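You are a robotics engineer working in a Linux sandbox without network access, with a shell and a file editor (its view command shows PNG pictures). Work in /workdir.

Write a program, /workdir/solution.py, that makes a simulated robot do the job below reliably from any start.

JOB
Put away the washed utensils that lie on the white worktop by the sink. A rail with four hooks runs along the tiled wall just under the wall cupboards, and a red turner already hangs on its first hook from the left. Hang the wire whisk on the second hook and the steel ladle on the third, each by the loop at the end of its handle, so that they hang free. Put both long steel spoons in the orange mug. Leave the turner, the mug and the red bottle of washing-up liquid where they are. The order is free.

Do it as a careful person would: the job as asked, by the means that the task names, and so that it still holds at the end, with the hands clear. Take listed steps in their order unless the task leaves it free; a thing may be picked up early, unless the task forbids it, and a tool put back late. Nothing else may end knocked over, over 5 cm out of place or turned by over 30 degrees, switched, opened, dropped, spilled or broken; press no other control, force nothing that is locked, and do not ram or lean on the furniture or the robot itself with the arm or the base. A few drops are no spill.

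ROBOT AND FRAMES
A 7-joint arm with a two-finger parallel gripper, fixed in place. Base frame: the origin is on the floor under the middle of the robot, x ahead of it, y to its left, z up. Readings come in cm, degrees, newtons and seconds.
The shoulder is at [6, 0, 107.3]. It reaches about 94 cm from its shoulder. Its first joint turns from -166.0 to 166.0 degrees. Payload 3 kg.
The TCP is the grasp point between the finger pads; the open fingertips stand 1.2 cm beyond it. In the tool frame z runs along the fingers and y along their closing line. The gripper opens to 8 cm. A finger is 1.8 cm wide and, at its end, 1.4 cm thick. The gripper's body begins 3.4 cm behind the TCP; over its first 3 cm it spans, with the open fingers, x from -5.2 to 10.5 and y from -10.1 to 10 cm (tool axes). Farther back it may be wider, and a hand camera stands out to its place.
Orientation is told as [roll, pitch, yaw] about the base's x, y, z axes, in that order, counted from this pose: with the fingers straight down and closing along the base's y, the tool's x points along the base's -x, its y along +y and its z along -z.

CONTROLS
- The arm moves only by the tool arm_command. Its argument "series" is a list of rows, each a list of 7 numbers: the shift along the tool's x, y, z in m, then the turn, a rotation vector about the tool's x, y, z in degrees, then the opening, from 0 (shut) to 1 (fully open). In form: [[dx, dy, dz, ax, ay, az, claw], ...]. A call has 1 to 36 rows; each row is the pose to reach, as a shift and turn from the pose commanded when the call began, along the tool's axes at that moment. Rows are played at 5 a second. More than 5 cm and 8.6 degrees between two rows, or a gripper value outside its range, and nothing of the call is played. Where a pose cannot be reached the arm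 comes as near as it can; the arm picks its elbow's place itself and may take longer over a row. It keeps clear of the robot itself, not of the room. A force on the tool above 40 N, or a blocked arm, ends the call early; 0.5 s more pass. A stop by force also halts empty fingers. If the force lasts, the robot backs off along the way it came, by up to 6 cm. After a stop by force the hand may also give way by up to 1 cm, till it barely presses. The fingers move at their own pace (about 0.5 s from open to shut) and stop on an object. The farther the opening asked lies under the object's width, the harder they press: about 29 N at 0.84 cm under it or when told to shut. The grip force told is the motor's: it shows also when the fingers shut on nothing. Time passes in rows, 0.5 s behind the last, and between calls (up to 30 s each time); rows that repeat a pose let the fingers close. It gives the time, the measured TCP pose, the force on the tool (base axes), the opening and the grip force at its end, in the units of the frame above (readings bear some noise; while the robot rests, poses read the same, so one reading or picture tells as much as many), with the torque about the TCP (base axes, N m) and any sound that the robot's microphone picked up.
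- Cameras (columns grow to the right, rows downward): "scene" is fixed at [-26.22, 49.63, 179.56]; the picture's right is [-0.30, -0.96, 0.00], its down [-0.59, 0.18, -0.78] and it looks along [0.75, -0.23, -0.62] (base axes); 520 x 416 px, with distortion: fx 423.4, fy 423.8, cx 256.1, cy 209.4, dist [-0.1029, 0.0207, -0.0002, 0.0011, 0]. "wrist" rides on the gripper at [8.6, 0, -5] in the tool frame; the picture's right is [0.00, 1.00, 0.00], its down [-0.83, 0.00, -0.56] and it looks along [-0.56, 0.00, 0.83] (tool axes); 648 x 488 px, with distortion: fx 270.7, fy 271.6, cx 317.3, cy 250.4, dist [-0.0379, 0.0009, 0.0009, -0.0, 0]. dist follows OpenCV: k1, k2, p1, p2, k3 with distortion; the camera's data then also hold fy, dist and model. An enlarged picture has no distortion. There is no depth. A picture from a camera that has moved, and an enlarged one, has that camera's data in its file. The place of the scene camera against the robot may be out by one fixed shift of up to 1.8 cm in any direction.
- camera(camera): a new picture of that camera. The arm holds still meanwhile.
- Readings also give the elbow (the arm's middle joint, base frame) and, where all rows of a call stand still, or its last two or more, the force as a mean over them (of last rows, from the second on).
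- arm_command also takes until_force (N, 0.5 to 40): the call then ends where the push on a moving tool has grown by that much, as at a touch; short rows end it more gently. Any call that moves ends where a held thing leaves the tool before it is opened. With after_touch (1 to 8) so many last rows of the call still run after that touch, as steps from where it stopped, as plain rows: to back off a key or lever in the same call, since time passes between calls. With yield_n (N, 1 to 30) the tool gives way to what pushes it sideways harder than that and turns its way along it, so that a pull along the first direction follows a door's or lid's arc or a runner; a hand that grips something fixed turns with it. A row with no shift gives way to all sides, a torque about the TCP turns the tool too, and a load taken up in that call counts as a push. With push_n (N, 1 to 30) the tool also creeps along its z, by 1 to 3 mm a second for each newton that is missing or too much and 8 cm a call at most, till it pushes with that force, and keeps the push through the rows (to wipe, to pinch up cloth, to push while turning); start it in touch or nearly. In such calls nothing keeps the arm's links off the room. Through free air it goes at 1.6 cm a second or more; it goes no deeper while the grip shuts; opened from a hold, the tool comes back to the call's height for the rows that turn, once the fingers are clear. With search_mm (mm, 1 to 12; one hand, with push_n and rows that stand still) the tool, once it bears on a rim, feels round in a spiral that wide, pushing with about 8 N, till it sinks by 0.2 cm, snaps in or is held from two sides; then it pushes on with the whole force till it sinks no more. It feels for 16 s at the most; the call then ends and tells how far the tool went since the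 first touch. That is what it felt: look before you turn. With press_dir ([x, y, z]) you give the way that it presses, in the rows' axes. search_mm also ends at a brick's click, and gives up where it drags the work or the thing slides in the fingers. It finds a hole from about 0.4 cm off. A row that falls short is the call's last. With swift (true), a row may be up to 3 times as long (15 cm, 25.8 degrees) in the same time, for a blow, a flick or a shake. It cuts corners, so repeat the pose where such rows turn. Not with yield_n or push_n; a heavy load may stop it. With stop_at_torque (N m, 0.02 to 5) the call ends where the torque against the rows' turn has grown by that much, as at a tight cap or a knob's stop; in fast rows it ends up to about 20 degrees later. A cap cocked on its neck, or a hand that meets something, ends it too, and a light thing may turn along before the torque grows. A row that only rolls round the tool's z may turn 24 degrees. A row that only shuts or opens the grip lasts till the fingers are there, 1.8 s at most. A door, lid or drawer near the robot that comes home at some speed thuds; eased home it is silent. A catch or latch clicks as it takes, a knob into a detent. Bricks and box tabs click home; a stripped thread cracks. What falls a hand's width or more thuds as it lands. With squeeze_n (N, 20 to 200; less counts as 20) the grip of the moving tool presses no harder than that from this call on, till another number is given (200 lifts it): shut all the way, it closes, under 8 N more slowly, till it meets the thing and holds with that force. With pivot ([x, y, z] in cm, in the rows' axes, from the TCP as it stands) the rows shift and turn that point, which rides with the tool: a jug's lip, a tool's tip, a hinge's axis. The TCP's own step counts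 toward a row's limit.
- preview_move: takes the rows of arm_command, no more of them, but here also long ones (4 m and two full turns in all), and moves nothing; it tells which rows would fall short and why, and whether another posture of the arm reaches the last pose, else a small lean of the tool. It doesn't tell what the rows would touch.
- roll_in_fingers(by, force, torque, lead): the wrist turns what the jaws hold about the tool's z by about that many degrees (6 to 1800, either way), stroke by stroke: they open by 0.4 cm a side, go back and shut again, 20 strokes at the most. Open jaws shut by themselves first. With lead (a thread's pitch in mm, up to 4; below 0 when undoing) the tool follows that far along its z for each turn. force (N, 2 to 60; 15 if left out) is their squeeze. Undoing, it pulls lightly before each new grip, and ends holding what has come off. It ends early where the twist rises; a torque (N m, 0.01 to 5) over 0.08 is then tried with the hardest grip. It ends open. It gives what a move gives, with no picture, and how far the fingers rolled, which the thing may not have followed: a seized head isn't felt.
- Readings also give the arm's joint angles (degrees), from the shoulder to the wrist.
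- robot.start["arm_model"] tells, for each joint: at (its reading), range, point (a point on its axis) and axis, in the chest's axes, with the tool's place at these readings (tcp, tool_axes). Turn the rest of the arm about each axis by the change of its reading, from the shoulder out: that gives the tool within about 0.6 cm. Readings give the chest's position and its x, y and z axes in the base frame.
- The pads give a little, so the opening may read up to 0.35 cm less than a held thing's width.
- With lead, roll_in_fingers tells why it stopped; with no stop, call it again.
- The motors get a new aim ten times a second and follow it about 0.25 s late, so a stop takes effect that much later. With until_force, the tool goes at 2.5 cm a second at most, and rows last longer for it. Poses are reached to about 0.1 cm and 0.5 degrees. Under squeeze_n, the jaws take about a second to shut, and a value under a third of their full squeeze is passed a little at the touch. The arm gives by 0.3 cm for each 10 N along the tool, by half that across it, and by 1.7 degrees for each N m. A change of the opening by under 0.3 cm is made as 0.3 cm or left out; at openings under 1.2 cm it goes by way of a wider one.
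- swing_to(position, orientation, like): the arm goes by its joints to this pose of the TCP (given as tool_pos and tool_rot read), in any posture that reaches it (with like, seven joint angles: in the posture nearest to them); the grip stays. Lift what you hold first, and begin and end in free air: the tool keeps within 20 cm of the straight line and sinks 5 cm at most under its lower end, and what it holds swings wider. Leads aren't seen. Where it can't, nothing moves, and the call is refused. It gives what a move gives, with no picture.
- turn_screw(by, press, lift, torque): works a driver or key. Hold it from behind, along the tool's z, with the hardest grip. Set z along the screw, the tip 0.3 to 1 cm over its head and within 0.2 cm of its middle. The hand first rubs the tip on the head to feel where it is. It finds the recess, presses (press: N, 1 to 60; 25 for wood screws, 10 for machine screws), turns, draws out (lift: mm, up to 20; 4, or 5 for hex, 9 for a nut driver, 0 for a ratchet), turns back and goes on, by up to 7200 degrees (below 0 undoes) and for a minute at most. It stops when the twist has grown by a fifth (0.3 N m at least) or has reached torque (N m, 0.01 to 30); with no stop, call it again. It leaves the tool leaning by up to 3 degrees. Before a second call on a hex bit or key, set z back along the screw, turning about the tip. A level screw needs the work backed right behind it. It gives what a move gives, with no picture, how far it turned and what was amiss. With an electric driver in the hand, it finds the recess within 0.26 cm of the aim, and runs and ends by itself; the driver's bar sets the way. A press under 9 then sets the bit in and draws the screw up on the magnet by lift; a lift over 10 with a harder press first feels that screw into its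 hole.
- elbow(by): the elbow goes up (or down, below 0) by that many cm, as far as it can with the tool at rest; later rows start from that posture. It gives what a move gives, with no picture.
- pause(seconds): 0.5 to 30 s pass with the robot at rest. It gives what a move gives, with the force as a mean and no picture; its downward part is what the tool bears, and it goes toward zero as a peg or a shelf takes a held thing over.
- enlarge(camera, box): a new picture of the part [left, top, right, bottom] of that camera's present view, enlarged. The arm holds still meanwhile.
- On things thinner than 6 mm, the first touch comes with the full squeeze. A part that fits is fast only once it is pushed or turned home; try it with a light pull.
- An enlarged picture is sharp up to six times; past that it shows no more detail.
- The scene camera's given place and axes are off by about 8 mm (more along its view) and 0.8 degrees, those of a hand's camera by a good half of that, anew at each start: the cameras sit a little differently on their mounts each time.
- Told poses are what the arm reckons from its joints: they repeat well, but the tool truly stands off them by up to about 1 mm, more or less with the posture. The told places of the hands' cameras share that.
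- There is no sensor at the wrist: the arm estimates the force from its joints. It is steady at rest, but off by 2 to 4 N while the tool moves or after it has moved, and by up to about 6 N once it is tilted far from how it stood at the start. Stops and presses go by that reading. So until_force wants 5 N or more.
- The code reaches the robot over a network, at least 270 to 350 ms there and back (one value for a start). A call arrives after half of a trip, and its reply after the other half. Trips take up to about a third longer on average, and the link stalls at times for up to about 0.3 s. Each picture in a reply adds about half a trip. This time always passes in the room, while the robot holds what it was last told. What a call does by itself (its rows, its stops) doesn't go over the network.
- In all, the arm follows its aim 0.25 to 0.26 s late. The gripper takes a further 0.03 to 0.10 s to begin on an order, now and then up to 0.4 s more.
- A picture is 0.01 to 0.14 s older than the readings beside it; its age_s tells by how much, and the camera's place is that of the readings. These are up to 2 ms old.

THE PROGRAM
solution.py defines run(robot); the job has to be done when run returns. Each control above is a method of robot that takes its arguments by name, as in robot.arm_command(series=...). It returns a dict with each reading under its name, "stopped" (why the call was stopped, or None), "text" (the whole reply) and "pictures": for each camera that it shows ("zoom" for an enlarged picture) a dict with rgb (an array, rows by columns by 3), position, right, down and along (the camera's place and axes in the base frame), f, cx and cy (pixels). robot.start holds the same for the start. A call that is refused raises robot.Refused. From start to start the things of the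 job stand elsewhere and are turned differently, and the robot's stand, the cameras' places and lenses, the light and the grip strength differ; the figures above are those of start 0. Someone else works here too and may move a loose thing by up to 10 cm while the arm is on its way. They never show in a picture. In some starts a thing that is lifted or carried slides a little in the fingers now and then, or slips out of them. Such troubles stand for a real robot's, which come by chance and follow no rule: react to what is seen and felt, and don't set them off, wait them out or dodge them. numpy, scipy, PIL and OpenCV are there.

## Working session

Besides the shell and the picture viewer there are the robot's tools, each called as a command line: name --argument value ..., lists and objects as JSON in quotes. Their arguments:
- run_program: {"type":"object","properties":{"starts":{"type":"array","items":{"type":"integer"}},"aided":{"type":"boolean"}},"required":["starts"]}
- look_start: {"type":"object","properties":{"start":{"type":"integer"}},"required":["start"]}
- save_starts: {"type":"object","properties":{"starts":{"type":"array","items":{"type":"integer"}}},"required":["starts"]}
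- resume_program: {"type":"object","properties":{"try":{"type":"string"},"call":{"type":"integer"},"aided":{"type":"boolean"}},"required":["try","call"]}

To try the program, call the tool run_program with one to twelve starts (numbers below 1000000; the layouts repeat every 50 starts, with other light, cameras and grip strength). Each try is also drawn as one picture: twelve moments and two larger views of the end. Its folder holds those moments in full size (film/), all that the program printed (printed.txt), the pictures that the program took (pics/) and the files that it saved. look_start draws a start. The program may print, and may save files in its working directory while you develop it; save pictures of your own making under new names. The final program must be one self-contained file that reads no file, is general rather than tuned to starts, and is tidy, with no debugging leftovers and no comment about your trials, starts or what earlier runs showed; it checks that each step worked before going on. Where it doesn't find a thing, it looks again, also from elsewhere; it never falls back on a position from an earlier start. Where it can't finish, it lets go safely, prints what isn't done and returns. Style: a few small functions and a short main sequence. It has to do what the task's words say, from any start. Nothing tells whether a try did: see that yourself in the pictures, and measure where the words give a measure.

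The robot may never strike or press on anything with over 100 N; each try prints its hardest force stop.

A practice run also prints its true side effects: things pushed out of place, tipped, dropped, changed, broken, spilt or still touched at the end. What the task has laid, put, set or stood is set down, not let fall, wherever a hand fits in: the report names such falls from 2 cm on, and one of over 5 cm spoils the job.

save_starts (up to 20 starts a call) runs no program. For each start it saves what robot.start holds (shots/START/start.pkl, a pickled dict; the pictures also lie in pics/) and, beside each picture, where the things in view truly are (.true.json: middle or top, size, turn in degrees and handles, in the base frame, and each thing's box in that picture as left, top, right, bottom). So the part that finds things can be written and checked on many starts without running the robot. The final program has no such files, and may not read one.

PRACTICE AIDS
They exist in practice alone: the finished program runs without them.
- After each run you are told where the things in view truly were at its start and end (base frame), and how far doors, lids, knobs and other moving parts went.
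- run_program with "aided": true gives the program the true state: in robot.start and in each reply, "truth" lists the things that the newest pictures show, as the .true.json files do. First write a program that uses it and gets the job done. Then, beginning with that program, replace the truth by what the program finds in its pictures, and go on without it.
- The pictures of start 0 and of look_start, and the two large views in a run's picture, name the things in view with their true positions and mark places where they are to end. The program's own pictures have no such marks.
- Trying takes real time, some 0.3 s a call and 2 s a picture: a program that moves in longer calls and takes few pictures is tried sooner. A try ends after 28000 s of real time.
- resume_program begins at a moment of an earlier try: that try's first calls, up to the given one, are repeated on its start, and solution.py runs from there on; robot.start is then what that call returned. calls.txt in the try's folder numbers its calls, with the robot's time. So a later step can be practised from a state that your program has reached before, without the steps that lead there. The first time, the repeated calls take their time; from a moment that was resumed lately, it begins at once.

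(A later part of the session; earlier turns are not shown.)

```bash
cd /workdir; cat src/i_hang.py src/j_mug.py src/k_job.py
```

```text
# ---------------------------------------------------------------- hanging

SEAT = 142.3                                           # the height of a hook's wire at its lowest
HOOKS = {"whisk": 0, "ladle": -10, "nothing": -20}
HOOK_WIRE = np.array([(-1.4, 0, 1.9), (-1.4, 0, 0.6), (-1.2, 0, 0.2), (-0.75, 0, 0), (0.75, 0, 0), (1.2, 0, 0.2), (1.4, 0, 0.6), (1.4, 0, 4)])
HOOK_OUTLINE = rod(*np.c_[HOOK_WIRE, np.full(8, 0.19)], spacing=0.1)
LEAD_IN = np.array([pose((-21, -8 - 1.6 * k, -2 - 2 * k)) for k in range(7)])        # the way up to a hook, backwards
HOOK_BALLS = {f"hook for {name}": np.c_[HOOK_WIRE + (0, y, SEAT), np.full(8, 0.3)] for name, y in HOOKS.items()}


def attitude(twist, rise, roll, swing=0):
    """A thing turned from lying with its end towards the wall.  At a roll of 90 the hand is on its right."""
    return turn(Z, twist) @ turn(Y, -rise) @ turn(X, roll) @ turn(Y, -swing)


def hanging(name, side):
    """The pose in which a thing hangs on its hook, with its upper side to the right (1) or to the left (-1)."""
    return attitude(0, 90, side * 90, 10) @ pose(-0.55 * X) if name == "ladle" else pose(-0.2 * Z) @ attitude(0, 90, side * 90)


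def find_hook(arm, name):
    """The pose of a thing's hook, from a look at it from each side, and from farther off too if it is not plain."""
    hook, views = pose((0, HOOKS[name], SEAT)), []
    for ahead, below, least in ((14, 3, 0.45), (26, 8, 0.35)):
        for side in (1, -1):
            arm.face(hook[:3, 3] + Z, [carry(hook, (-ahead - more, side * 13, -below)) for more in (0, 3, 7, 12)])
            views.append(arm.look(carry(hook, HOOK_WIRE), 2))
        found, score = fit(views, HOOK_OUTLINE, hook, (0.5, 0.5, 0.2, 0, 0, 0), 1.5, flipped=1)
        note("hook", name, score, found[:3, 3], view_ids(views))
        if score > least:
            return found
    raise Failed(f"the hook for the {name} can't be made out")


def plan_hanging(arm, hook, way_in, entries, exits):
    """The best attitudes in which to hang the held thing and to let go of it, and the posture to come from.

    way_in gives the thing's poses for an entry attitude; entries and exits are lists of costs and attitudes."""
    tool = lambda T: arm.tool_for(hook @ T)
    with arm.allowing(f"hook for {arm.holding}"):
        ins = arm.ranked([tool(way_in(turned)[-3]) for _, turned in entries], np.array([cost for cost, _ in entries]))
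        outs = arm.ranked([tool(pose(-0.4 * X) @ turned) for _, turned in exits], np.array([cost for cost, _ in exits]))
        pairs = [(entries[ins[i]][1], exits[outs[j]][1]) for i, j in sorted(np.ndindex(min(len(ins), 30), min(len(outs), 30)), key=sum)]
        pairs = [(entry, leaving) for entry, leaving in pairs if entry[:3, 2] @ leaving[:3, 2] > 0]
        ways = ([LEAD_IN[0] @ way_in(entry)[0], *way_in(entry), pose(-0.4 * X) @ leaving] for entry, leaving in pairs)
        number, joints = arm.plan(([*map(tool, way)] for way in ways), 8, 6)
    note("plan", number, [np.round(as_six(T)[3:]) for T in pairs[number]], joints)
    return *pairs[number], joints


def come_to_hook(arm, hook, way_in, entries, exits):
    """Bring the held thing before its hook; gives its attitudes for hanging.

    It is turned low over the worktop, for what falls into the sink is lost, and again if it tips in the fingers meanwhile."""
    for _ in range(3):
        held = arm.held
        entry, leaving, joints = plan_hanging(arm, hook, way_in, entries, exits)
        near = arm.tool_for(hook @ way_in(entry)[0])
        count, joints = arm.go_along(joints, LEAD_IN @ near)
        note("lead", count)
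        arm.travel(joints)
        see_held(arm)
        if np.linalg.norm(as_six(between(held, arm.held))[3:]) < 7:
            break
    arm.move(*(LEAD_IN @ near)[:count][::-1], near)
    return entry, leaving


def whisk_way(entry):
    """The loop's way: to under the hook's tip, round it in front, over it and down."""
    outwards = -unit(entry[:3, 0] * (1, 1, 0))
    return [pose(HOOK_WIRE[0] + out * outwards + up * Z) @ entry
            for out, up in ((4, -4), (0, -4), (2, -3.5), (2, 0.7), (0, 0.7), (0, 0.4), (0, -0.9))]


def thread_whisk(arm, hook):
    """Bring the whisk's loop over the hook's tip and try it with a tug; gives the tool's way to swing it down."""
    entries = [((rise / 15) ** 2 + (roll / 15) ** 2 + abs(twist - 30) / 60, attitude(twist, rise, -90 - roll))
               for twist in (15, 30, 45, 60) for rise in (5, 10, 15, 20, 24) for roll in range(-10, 31, 5)]
    exits = [((90 - rise) / 6 + (twist / 30) ** 2 + (swing / 15) ** 2, attitude(twist, rise, -90, swing))
             for twist in (20, 30, 40) for rise in range(35, 76, 5) for swing in (-10, 0, 10, 20)]
    entry, leaving = come_to_hook(arm, hook, whisk_way, entries, exits)
    tool = lambda T: arm.tool_for(hook @ T)
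    near, under, *around, over, _, threaded = whisk_way(entry)
    views = []
    for way in ([under], around, [over]):
        arm.move(*map(tool, way), step=1.5)
        views.append(arm.look(carry(hook, HOOK_WIRE[:5]), 0.8))
        views[-1].hide(carry_balls(arm.tool @ arm.held, ball_row((-1.3, 0, 0, 0.6), (-8, 0, 0, 0.6), 12)))
    seen, score = fit(views, HOOK_OUTLINE[HOOK_OUTLINE[:, 0] < 0.5], hook, (0.2, 0.2, 0.1, 0, 0, 0), 1.5, flipped=1)
    note("hook again", score, seen[:3, 3] - hook[:3, 3], view_ids(views))
    hook = seen if score > 0.35 else hook
    sight = unit(((hook @ over) - tool(over) @ arm.lens)[:3, 3] * (1, 1, 0))      # along it the loop's place is least sure
    for aside in (-0.1, -0.4, 0.2, -0.7, 0.5, -1, 0.8, -1.3):
        see_held(arm)
        shift = pose(aside * sight)
        arm.move(tool(shift @ over))
        arm.move(tool(shift @ threaded), step=0.15, until_force=10)
        note("lowered", aside, (arm.tool @ arm.held)[:3, 3] - hook[:3, 3], arm.reading["ft_force"], arm.reading["stopped"])
        if not arm.reading["stopped"] and (arm.tool @ arm.held - hook @ threaded)[2, 3] < 0.3:
            arm.move(tool(shift @ threaded @ pose(-1.3 * X)), step=0.1, until_force=10)
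            note("tug", (arm.tool @ arm.held)[:3, 3] - hook[:3, 3], arm.reading["ft_force"], arm.reading["stopped"])
            if arm.reading["stopped"]:
                break
        arm.move(pose(1.8 * Z) @ arm.aim, step=0.5)
    else:
        arm.move(*map(tool, (over, *around[::-1], near)), step=1.5)
        raise Failed("the whisk's loop would not go over its hook")
    hook = pose(0.8 * aside * sight) @ hook
    swing = [entry @ nudge(as_six(between(entry, leaving)) * share) for share in np.linspace(0, 1, 9)]
    bend = [(-1.4, 0, 1)] + [(-0.75 - 0.65 * np.cos(angle), 0, 0.65 - 0.65 * np.sin(angle)) for angle in np.radians(np.linspace(10, 75, 8))]
    return [tool(pose(point) @ turned) for point, turned in zip(bend, swing)]


def ladle_way(entry, aside=0.0, lean=0.5):
    """From the front to above the hook, sideways till the handle leans on the wire, and down along it."""
    def leaning(x, z, press):
        place = pose((x + aside, 0, z)) @ entry @ pose(-0.75 * X)
        return pose((carry(np.linalg.inv(place), (-1, 0, 0.7))[2] - 0.56 - press) / entry[1, 2] * Y) @ place
    high = 3.1 + 2 * entry[2, 0]
    return [leaning(*step) for step in ((-5, high, -1.8), (-0.4, high, -1.8), (-0.4, high, lean), (0.2, 2.2, lean), (0, -2.2, lean))]


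def thread_ladle(arm, hook):
    """Lower the ladle's bent end over the hook till the hook bears it; gives the tool's way to swing it down."""
    entries = [((90 - rise) / 10 + (twist / 10) ** 2 + ((swing - 10) / 20) ** 2, attitude(side * twist, rise, side * 90, swing))
               for side in (1, -1) for twist in (0, -6, -12) for rise in range(45, 81, 5) for swing in (0, 10, 20, 30)]
    exits = [((90 - rise) / 10 + (twist / 20) ** 2 + ((swing - 10) / 10) ** 2, attitude(side * twist, rise, side * 90, swing))
             for side in (1, -1) for twist in (0, -10, -20, -30) for rise in range(40, 81, 5) for swing in (5, 10, 15, 20)]
    entry, leaving = come_to_hook(arm, hook, ladle_way, entries, exits)
    tool = lambda T: arm.tool_for(hook @ T)
    for aside, lean in ((0, 0.5), (-0.3, 1.2), (0.3, 1.2)):
        see_held(arm)
        front, *over, low = ladle_way(entry, aside, lean)
        arm.move(*map(tool, (front, *over)), step=0.7)
        arm.move(tool(low), step=0.15, until_force=10)
        arch = carry(np.linalg.inv(hook) @ arm.tool @ arm.held, 0.75 * X)
        note("lowered", aside, arch, arm.reading["ft_force"], arm.reading["stopped"], "expected", 0.19 + 1.02 * entry[0, 0])
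        if arm.reading["stopped"] and arch[2] < 1.3 + entry[0, 0]:
            break
        arm.move(*map(tool, (*over[::-1], front)), step=0.7)
    else:
        raise Failed("the ladle would not catch on its hook")
    with contextlib.suppress(Failed):
        see_held(arm)
    arch = carry(np.linalg.inv(hook) @ arm.tool @ arm.held, 0.75 * X) + 0.2 * Z
    return [tool(pose(arch) @ T @ pose(-0.75 * X)) for T in [entry, *glide(entry, leaving, 1, 3)]]


def hang(arm, hook):
    """Hang the held thing on its hook and take the hand away."""
    name = arm.holding
    way = (thread_whisk if name == "whisk" else thread_ladle)(arm, hook)
    with contextlib.suppress(Failed):                  # on the hook as it is, it may as well swing down by itself
        arm.move(*way, step=0.5, swivel=4)
    note("swung", arm.reading["ft_force"], arm.reading["stopped"])
    arm.clutter[name] = carry_balls(hook @ hanging(name, -np.sign((arm.tool @ arm.held)[1, 2])), KINDS[name].balls)
    arm.release([*np.arange(arm.width + 0.3, 8, 0.35), 8], 6)


def see_hanging(arm, name):
    """Whether a thing hangs on its hook, by a look from the left or else from the right."""
    kind, hook = KINDS[name], pose((0, HOOKS[name], SEAT))
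    places = np.array([hook @ hanging(name, side) for side in (1, -1)])
    for aside in (10, -10):
        arm.face(carry(hook, -12 * Z), [carry(hook, (-ahead, aside, -12)) for ahead in (30, 35, 40)])
        view = arm.look(placed(places, kind.balls)[..., :3].reshape(-1, 3), 5)
        score = max(fit([view], kind.outline, place, (0.3, 0.5, 0.5, 0, 2, 2), flipped=1)[1] for place in places)
        note("hangs", name, score, view.index)
        if score > 0.45:
            return True
    return False


# ---------------------------------------------------------------- sliding a spoon clear and standing it in the mug

BOWL = 18.35                                           # from the end of a spoon's handle to the middle of its bowl
MUG_DEPTH = 8.7
STICKING_OUT = SPOON.outline[SPOON.outline[:, 0] > -14]


def free_slides(arm, name, place):
    """The three best shifts that take a spoon past nothing to where it can be gripped."""
    shifts = np.array([length * turn(Z, direction)[:3, 0] for length in (3, 6, 9, 12, 16) for direction in range(0, 360, 20)])
    with arm.allowing(name):
        order = arm.ranked([pose(shift) @ place @ grip(5, 0) for shift in shifts], np.linalg.norm(shifts, axis=1) / 15, SPOON.opening)
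        gaps = [arm.gap(placed(np.array([pose(share * shift) @ place for share in np.linspace(0, 1, 12)]), SPOON.balls), FURNITURE[2:]) for shift in shifts]
    good = (shifts[k] for k in order if gaps[k].min() > min(gaps[k][0] - 0.1, 1)
            and on_worktop(carry(place, [-2 * X, -BOWL * X]) + shifts[k], 1.5) and can_grip(arm, name, pose(shifts[k]) @ place))
    return list(itertools.islice(good, 3))


def slide_clear(arm, name, place):
    """Press the shut fingertips on a spoon that can't be gripped where it lies, and slide it to where it can."""
    costs, presses = zip(*[(abs(along - 12) / 12 + abs(slant) / 40 + abs(np.sin(np.radians(2 * yaw))) / 3,
                            pose((-along, 0, -0.22)) @ turn(Z, yaw) @ turn(X, 180) @ turn(Y, slant) @ pose((0.9 * np.sign(slant), 0, -1.2)))
                           for along in (3, 6, 9, 12, 14, BOWL) for yaw in range(0, 360, 15) for slant in (-20, 0, 20)])
    shifts = free_slides(arm, name, place)
    with arm.allowing(name):
        options = [(shift, presses[k]) for shift in shifts for k in arm.ranked(place @ presses, np.array(costs), 0)[:60]]
        number, joints = arm.plan([[back(place @ press, 12), place @ press, pose(shift) @ place @ press] for shift, press in options], 0, 12)
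    shift, press = options[number]
    note("slide", name, shift, as_six(press), number)
    arm.travel(joints)
    tool = look_closely(arm, name, place) @ press
    arm.move(openings=(0, 0))
    arm.approach(back(tool, 1.5))
    arm.move(tool, step=0.3, until_force=16)
    if not arm.reading["stopped"]:
        arm.move(pose(shift) @ tool, step=0.25, until_force=14)
    note("slid", arm.reading["ft_force"], arm.reading["stopped"])
    place = pose((arm.tool - tool)[:3, 3] * (1, 1, 0)) @ tool @ np.linalg.inv(press)
    arm.clutter[name] = carry_balls(place, SPOON.balls)
    arm.move(back(arm.aim, 12), openings=[8])
    return place


def mug_way(mug, held, direction, lean, roll):
    """The tool's way with a spoon: where the camera sees the mug, over its rim, inside it and at its floor."""
    above, inside, bottom = [pose(mug[:3, 3]) @ turn(Z, direction) @ pose((-aside * lean / 24, 0, height)) @ attitude(0, 90 - lean, roll)
                             @ pose(BOWL * X) @ np.linalg.inv(held) for aside, height in ((0.3, 4.5), (0.5, -2), (0.8, 2.4 - MUG_DEPTH))]
    looking = pose(mug[:3, 3]) @ turn(Z, heading(above[:3, 2])) @ pose((-13, 0, 16)) @ attitude(0, 35, 180)
    return [looking, above, inside, bottom]


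def plan_standing(arm, mug, towards):
    """The best attitude in which to put a spoon into the mug, to lean about the way wished, and the posture to begin in."""
    options = list(itertools.product(range(0, 360, 15), (6, 15, 24, 30), (0, -30, 30, -60, 60, -90, 90, -135, 135, 180)))
    ways = [mug_way(mug, arm.held, *option) for option in options]
    outwards = unit(mug[:3, 3] - carry(arm.base, SHOULDER))
    costs = np.array([abs(lean - 24) / 10 + abs(roll) / 60 - way[1][:3, 2] @ outwards for (_, lean, roll), way in zip(options, ways)])
    costs += [(((direction - heading(towards) + 180) % 360 - 180) / 50) ** 2 for direction, _, _ in options]
    costs += gap_to_boxes(placed(np.array([leaning_in(mug, option[0], 36) for option in options]), SPOON.balls), FURNITURE[2:]) < 0.5
    costs += [np.clip(FRONT + 8 - carry(way[0] @ arm.held, -12 * X)[0], 0, 10) / 4 for way in ways]        # it is not to be held over the floor
    order = arm.emptied().ranked([way[3] for way in ways], costs, 3)
    order = [k for k in order if arm.gap(placed(np.array([ways[k][0], *glide(*ways[k][:2], 4, 15)]), arm.load)).min() > 0.5]
    number, joints = arm.emptied().plan([ways[k] for k in order], 3, 6)
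    note("mug plan", options[order[number]], number, joints)
    return options[order[number]], joints


def leaning_in(mug, direction, lean):
    """The pose of a spoon that stands in the mug and leans on its rim."""
    return pose(mug[:3, 3]) @ turn(Z, direction) @ pose(3.4 * X) @ attitude(0, 90 - lean, 0) @ pose((20.9 - MUG_DEPTH / np.cos(np.radians(lean))) * X)


def stand_in_mug(arm, mug, towards):
    """Lower the held spoon into the mug and take the hand away; gives the poses of the mug and the spoon."""
    name = arm.holding
    option, joints = plan_standing(arm, mug, towards)
    arm.travel(joints)
    see_held(arm)
    mug = look_closely(arm, "mug", mug)
    looking, above, inside, bottom = mug_way(mug, arm.held, *option)
    arm.move(above)
    for aside in (0, 0.8, -0.8):
        shift = pose(aside * turn(Z, option[0])[:3, 1])
        arm.move(shift @ inside, shift @ bottom, step=0.4, until_force=10)
        note("lowered", aside, (arm.tool - bottom)[2, 3], arm.reading["ft_force"], arm.reading["stopped"], arm.width)
        if (arm.tool - bottom)[2, 3] < 2.5:
            break
        arm.move(pose(2 * Z) @ arm.aim, step=0.7)
    else:
        arm.move(above, looking, step=1.5)
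        raise Failed(f"the {name} would not go into the mug")
    check_grip(arm, name)
    place = leaning_in(mug, option[0], 36)
    arm.clutter[name] = carry_balls(place, SPOON.balls)
    arm.release([1.7] * 4, 6)                          # a finger that opens wider can pin the spoon to the rim
    return mug, place


def see_standing(arm, mug):
    """The pose of a spoon that stands in the mug, if one is seen there from above or else from a side."""
    poses = np.array([leaning_in(mug, direction, lean) for direction in range(0, 360, 2) for lean in (28, 32, 36, 40)])
    for aside in (0, 10):
        look_down(arm, mug[:3, 3], 38, aside * Y)
        view = arm.look(mug[:3, 3] + 4 * Z, 10)
        guess = poses[match([view], STICKING_OUT, poses, 1.5, 1, 6).argmax()]
        place, score = fit([view], STICKING_OUT, guess, (0.3, 0.4, 0.3, 0, 2, 2), flipped=1, toll=0.01)
        note("stands", score, heading(place[:3, 0]), as_six(between(guess, place)), view.index)
        if score > 0.5:
            return place
    return None


# ---------------------------------------------------------------- the job

JOB = ["whisk", "ladle", "first spoon", "second spoon"]
ROUNDS = 24


def put_on_hook(arm, name, places, stowed):
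    plan_grip(arm, name, places[name])
    hook = find_hook(arm, name)
    pick(arm, name, places.pop(name))
    stowed[name] = hook
    hang(arm, hook)
    if not see_hanging(arm, name):
        raise Failed(f"the {name} is not on its hook")


def put_in_mug(arm, name, places, stowed):
    """The spoon is to lean beside the other if that stands in the mug already, and else out of the way to it."""
    if "mug" not in places:
        raise Failed("the mug was not seen")
    if not can_grip(arm, name, places[name]):
        places[name] = slide_clear(arm, name, places[name])
    pick(arm, name, places.pop(name))
    other = JOB[2] if name == JOB[3] else JOB[3]
    towards = stowed[other][:3, 0] if other in stowed else (places["mug"] - places.get(other, arm.base))[:3, 3]
    places["mug"], stowed[name] = stand_in_mug(arm, places["mug"], towards)
    place = see_standing(arm, places["mug"])
    if place is None:
        raise Failed(f"the {name} is not in the mug")
    stowed[name], arm.clutter[name] = place, carry_balls(place, SPOON.balls)


def take_stock(arm, stowed, stations):
    """Gives the poses of what lies on the worktop.  What lies there, or is not seen in its place, is no longer stowed."""
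    for name in [name for name in stowed if name in HOOKS and not see_hanging(arm, name)]:
        del stowed[name]
    places = survey(arm, stowed, stations)
    spoons = [name for name in stowed if name not in HOOKS]
    standing = any(name not in places for name in spoons) and "mug" in places and see_standing(arm, places["mug"]) is not None
    for name in spoons:
        if name in places or not standing:
            del stowed[name]
    return places


def work_through(arm, places, stowed, tries):
    """Put away what lies about.  What has failed often comes last, and what is hemmed in comes after what is not."""
    while names := [name for name in JOB if name in places]:
        name = min(names, key=lambda name: (tries[name] // 3, not can_grip(arm, name, places[name])))
        tries[name] += 1
        (put_on_hook if name in HOOKS else put_in_mug)(arm, name, places, stowed)


def run(robot):
    arm, stowed, tries, idle = Arm(robot), {}, collections.Counter(), 0
    for number in range(1, ROUNDS + 1):
        try:
            if not arm.clutter:
                get_bearings(arm)
                arm.clutter.update(HOOK_BALLS)
            free_hand(arm)
            places = take_stock(arm, stowed, SURVEYS[(number - 1) % 2])
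            idle = 0 if any(name in places for name in JOB) else idle + 1
            if len(stowed) == len(JOB) or idle == 4 or number == ROUNDS:
                break
            work_through(arm, places, stowed, tries)
        except (Failed, robot.Refused) as trouble:
            note("FAILED", trouble)
            print("Trouble:", trouble)
    left = [name for name in JOB if name not in stowed]
    print("Not put away: " + ", ".join(left) if left else "All is put away.")
```

```bash
cd /workdir; cat sum.sh; cat dev/dbg.py; cat dev/env.py; cat dev/t_sv.py; cat dev/t_v.py; cat dev/bal.py | head -40; ls runs | tail -30
```

```text
#!/bin/sh
n=${1:-$(ls /workdir/runs | tail -1 | cut -c1-3)}
for d in /workdir/runs/${n}_*; do echo "== $(basename $d) $(tail -1 $d/log.txt | cut -d' ' -f1) $(tail -1 $d/printed.txt | cut -c1-100)"; grep "FAILED\|refused\|lay down\|STOP\|TRUE moved\|TRUE.*\] \[.*\] *\[" $d/log.txt | cut -c1-200; done

import pickle, time
np.set_printoptions(precision=2,suppress=True,linewidth=200)
_N=[0]; TAG=['']
_vinit=View.__init__
def _view_init(self,arm,picture):
    _vinit(self,arm,picture)
    p=dict(picture); p['rgb']=cv2.imencode('.png',np.ascontiguousarray(picture['rgb']))[1]
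    r={k:v for k,v in arm.reading.items() if k not in('pictures',)}
    if _N[0]==0:
        s=dict(arm.robot.start); s['pictures']={'wrist':dict(s['pictures']['wrist'])}; pickle.dump(s,open('start.pkl','wb'))
    import sys
    f=sys._getframe(1); names=[]
    while f is not None and len(names)<3:
        if f.f_code.co_name not in('look','<listcomp>','<genexpr>','_w'): names.append(f.f_code.co_name)
        f=f.f_back
    self.index=_N[0]
    pickle.dump(dict(pic=p,reading=r,base=arm.base,mount=arm.mount,tag=TAG[0] or names[0]),open('view%03d.pkl'%_N[0],'wb')); _N[0]+=1
View.__init__=_view_init
_T0=time.time(); _ARM=[None]
_ainit=Arm.__init__
def _arm_init(self,robot): _ainit(self,robot); _ARM[0]=self
Arm.__init__=_arm_init
def note(*a):
    import sys
    f=lambda x: '%.2f'%x if isinstance(x,(float,np.floating)) else str(x)
    with open('log.txt','a') as o: o.write('[%.0f/%.0f] '%(_ARM[0].reading['time_s'],time.time()-_T0)+' '.join(map(f,a))+'\n')
def view_ids(views): return [v.index for v in views]
_FITS=[]; _fit=fit
def fit(views,outline,start,*a,**k):
    T,sc=_fit(views,outline,start,*a,**k)
    import sys
    pickle.dump(dict(ids=view_ids(views),riding=views[0].riding,outline=outline,start=start,T=T,score=sc,base=_ARM[0].base,mount=_ARM[0].mount,by=sys._getframe(1).f_code.co_name,a=a,k=k),open('fits.pkl','ab'))
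    return T,sc
def truth_of(name):
    for t in _ARM[0].reading.get('truth',[]):
        if name.split()[-1] in t['name']: note('   truth',t['name'],carry(_ARM[0].base,t.get('centre',t.get('top'))),t['yaw'],t.get('tilt'))
_arr=Arm.arrived; _LAST={}
def _arrived(self,told,may_stop=False):
    import sys
    r=self.reading; f=sys._getframe(1)
    while f.f_code.co_name in('approach','move','swing','travel','<genexpr>','release','face','look_down','_arrived'): f=f.f_back
    who=f.f_code.co_name
    pickle.dump(dict(who=who,base=self.base,told=told,holding=self.holding,held=self.held,**{k:v for k,v in r.items() if k not in('pictures','text')}),open('calls.pkl','ab'))
    if r['stopped'] and (not may_stop or 'as much as was asked' not in r['stopped']): note('STOP',who,r['stopped'][:90],r['ft_force'],self.joints)
    ts=[t for t in r.get('truth',[]) if 'centre' in t]
    if self.holding:
        Ti=np.linalg.inv(self.measured()); c=[np.r_[carry(Ti,t['centre']),carry(Ti,t['handles'][0]) if t.get('handles') else []] for t in ts if self.holding.split()[-1] in t['name']]
        if c:
            c=min(c,key=lambda p:np.linalg.norm(p[:3])); l=_LAST.get('held')
            if l is None or len(l)!=len(c) or np.abs(c-l).max()>.28: note('   TRUE in hand',who,c,'' if l is None or len(l)!=len(c) else c-l); _LAST['held']=c
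    else: _LAST.pop('held',None)
    for t in ts:
        if any(w in t['name'] for w in('spoon','whisk','ladle')): continue
        l=_LAST.setdefault(t['name'],(np.array(t['centre']),t.get('yaw',0)))
        if .35<np.abs(t['centre']-l[0]).max()<15 and sum(u['name']==t['name'] for u in ts)==1: note('   TRUE moved',who,t['name'],t['centre']-l[0]); _LAST[t['name']]=(np.array(t['centre']),t.get('yaw',0))
    return _arr(self,told,may_stop)
Arm.arrived=_arrived
import sys,glob,pickle,json,time,types
sys.path.insert(0,'/workdir/dev')
from mont import mont
for _f in sorted(glob.glob('/workdir/src/[a-y]_*.py')): exec(compile(open(_f).read(),_f,'exec'))
np.set_printoptions(precision=2,suppress=True,linewidth=200)
def L(f): return pickle.load(open(f,'rb'))
def things0(s):
    T={}
    for c in ('scene','wrist'):
        for t in json.load(open(f'/workdir/shots/{s}/pics/000_{c}.true.json'))['things']:
            T[(t['name'],tuple(t.get('centre',[0])))]=t
    return list(T.values())
def true_kitchen(ts):
    for t in ts:
        if 'hook' in t['name'] and 'top' in t:
            K=pose((*t['top'][:2],0))@turn(Z,t['yaw']+90)
            return K@pose(10*Y) if 'third' in t['name'] else K
def fake_arm(start): return Arm(types.SimpleNamespace(start=start))
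def draw(view,outline,T,im=None,col=(0,255,0),rad=1):
    im=np.clip(view.rgb,0,255).astype(np.uint8) if im is None else im
    P=carry(T,outline[:,:3]); t=outline[:,3:6]@T[:3,:3].T
    P=P+unit(np.cross(t,P-view.pose[:3,3]))*outline[:,6:7]
    for p in view.project(P)[0]:
        if np.abs(p).max()<3000: cv2.circle(im,(int(p[0]*16),int(p[1]*16)),int(rad*16),col,-1,cv2.LINE_AA,4)
    return im
def load_run(d):
    arm=fake_arm(L(d+'/start.pkl')); vs=[]
    for f in sorted(glob.glob(d+'/view*.pkl')):
        r=L(f); p=r['pic']; p['rgb']=cv2.imdecode(p['rgb'],1); arm.reading=r['reading']; arm.base=r['base']; arm.mount=r['mount']
        v=View(arm,p); v.tag=r['tag']; v.reading=r['reading']; v.base0=r['base']; v.mount0=r['mount']; vs.append(v)
    return arm,vs
def rectv(view,T,xr,yr,ppc=60,gain=1,grid=1):
    xs=np.arange(xr[0],xr[1],1/ppc); ys=np.arange(yr[1],yr[0],-1/ppc)
    P=carry(T,np.stack([*np.meshgrid(xs,ys),np.zeros((len(ys),len(xs)))],-1))
    im=np.clip(view.sample(view.rgb,P)*float(gain),0,255).astype(np.uint8); ov=im.copy()
    if grid:
      for x in np.arange(np.ceil(xr[0]/grid)*grid,xr[1],grid):
        A=int(round((x-xr[0])*ppc)); cv2.line(ov,(A,0),(A,im.shape[0]),(0,255,255),1)
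        for o in (im,ov): cv2.putText(o,'%g'%x,(A+2,12),0,.4,(255,0,0),1)
      for y in np.arange(np.ceil(yr[0]/grid)*grid,yr[1],grid):
        B=int(round((yr[1]-y)*ppc)); cv2.line(ov,(0,B),(im.shape[1],B),(0,255,255),1)
        for o in (im,ov): cv2.putText(o,'%g'%y,(2,B-2),0,.4,(255,0,0),1)
    return cv2.addWeighted(im,.7,ov,.3,0)
def note(*a): print(*a)
def view_ids(v): return ''
from fits import *
# last survey views of runs
ims=[];lab=[]
for r in sys.argv[1:]:
    d=glob.glob('../runs/'+r.replace('_','_start'))[0]; fs=sorted(glob.glob(d+'/view*.pkl')); out=[]
    for f in fs[::-1]:
        v=L(f)
        if v['tag']=='survey': out.append((f,v))
        if len(out)==9: break
    for f,v in out[::-1]:
        if len(ims)%5==0 or 1: ims.append(cv2.imdecode(v['pic']['rgb'],1)); lab.append(r+' '+f[-7:-4])
    ims=ims; 
sel=[i for i in range(len(ims)) if i%9 in (0,1,2,4,5,6)]
mont([ims[i] for i in sel],'/workdir/v/a.png',6,330,248,labels=[lab[i] for i in sel])
from fits import *
# usage: cols width run:spec ...   spec = vN (view) or N (fit on view N, last one)
ims=[];lab=[];cache={}
for a in sys.argv[3:]:
    r,specs=a.split(':'); d=glob.glob('../runs/'+r.replace('_','_start'))[0]
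    if d not in cache: cache[d]=(*load_run(d),load_fits(d))
    arm,vs,F=cache[d]
    for sp in specs.split(','):
        if sp[0]=='v': ims.append(np.uint8(np.clip(vs[int(sp[1:])].rgb,0,255))); lab.append(r+' '+sp); continue
        i=int(sp.rstrip('c')); f=[f for f in F if i in f['ids']][-1]
        ims.append(overlay(arm,vs,f,i,30*(sp[-1]=='c'))); lab.append('%s %s v%d %.2f'%(r,f['by'],i,f['score']))
mont(ims,'/workdir/v/a.png',int(sys.argv[1]),int(sys.argv[2]),int(int(sys.argv[2])*.753),labels=lab)

def run(robot):
    global grips
    class Proxy:
        def __init__(s,r): s.r=r; s.start=dict(r.pause(seconds=0.5)); s.start['pictures']=r.camera(camera='wrist')['pictures']
        def __getattr__(s,n): return getattr(s.r,n)
    robot=Proxy(robot)
    arm=Arm(robot); arm.base=np.array([[0.7062360306138322, 0.7079764608112455, 0.0, -86.2093198348307], [-0.707976460811246, 0.7062360306138322, 0.0, -14.875632808230534], [0.0, 0.0, 0.9999999999999996, 0.0], [0.0, 0.0, 0.0, 1.0]]); arm.mount=np.array([[0.9999961792597231, 0.002764320161722313, -5.7511339641553e-20, -0.10233570444478199], [-0.0027643201617223124, 0.9999961792597226, -1.6467332628560322e-17, -0.3417673031221392], [2.7900230810297116e-19, -1.9173411361563065e-17, 1.0000000000000002, 0.09311837435846781], [0.0, 0.0, 0.0, 1.0]]); arm.clutter.update(HOOK_BALLS)
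    arm.clutter['whisk']=carry_balls(pose((0,0,SEAT))@hanging('whisk',-1),WHISK.balls)
    hook=pose((0.19,-10.05,142.44)); old=grips
    for k, along in enumerate((19.3,18.5,20,17.5,19.3,20)):
        grips=lambda kind,place: [(abs(sw)/5,grip(along,-3,0,0.87+(along-17.5)*0.043,sw)) for sw in (-8,0,8)]
        try:
            free_hand(arm)
            places=survey(arm,{'whisk':0},SURVEYS[0][:3])
            if 'ladle' not in places: continue
            note('ALONG',along)
            pick(arm,'ladle',places.pop('ladle'))
            entries = [((90 - rise) / 10 + (twist / 10) ** 2 + ((swing - 10) / 20) ** 2, attitude(side * twist, rise, side * 90, swing))
               for side in (1, -1) for twist in (0, -6, -12) for rise in range(45, 81, 5) for swing in (0, 10, 20, 30)]
            exits = [((90 - rise) / 10 + (twist / 20) ** 2 + ((swing - 10) / 10) ** 2, attitude(side * twist, rise, side * 90, swing))
               for side in (1, -1) for twist in (0, -10, -20, -30) for rise in range(40, 81, 5) for swing in (5, 10, 15, 20)]
            entry, leaving, joints = plan_hanging(arm, hook, ladle_way, entries, exits)
            count, joints = arm.go_along(joints, LEAD_IN @ arm.tool_for(hook @ ladle_way(entry)[0]))
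            arm.travel(joints); see_held(arm)
        except (Failed, robot.Refused) as trouble:
            note("FAILED", trouble)
040_start86
040_start88
041_start84
042_start84
043_start84
044_start76
045_start124
045_start75
045_start77
045_start79
045_start81
045_start83
045_start84
045_start85
045_start87
045_start89
046_start124
047_start124
048_start101
048_start102
048_start104
048_start105
048_start107
048_start108
048_start110
048_start111
048_start113
048_start114
048_start116
048_start126
```

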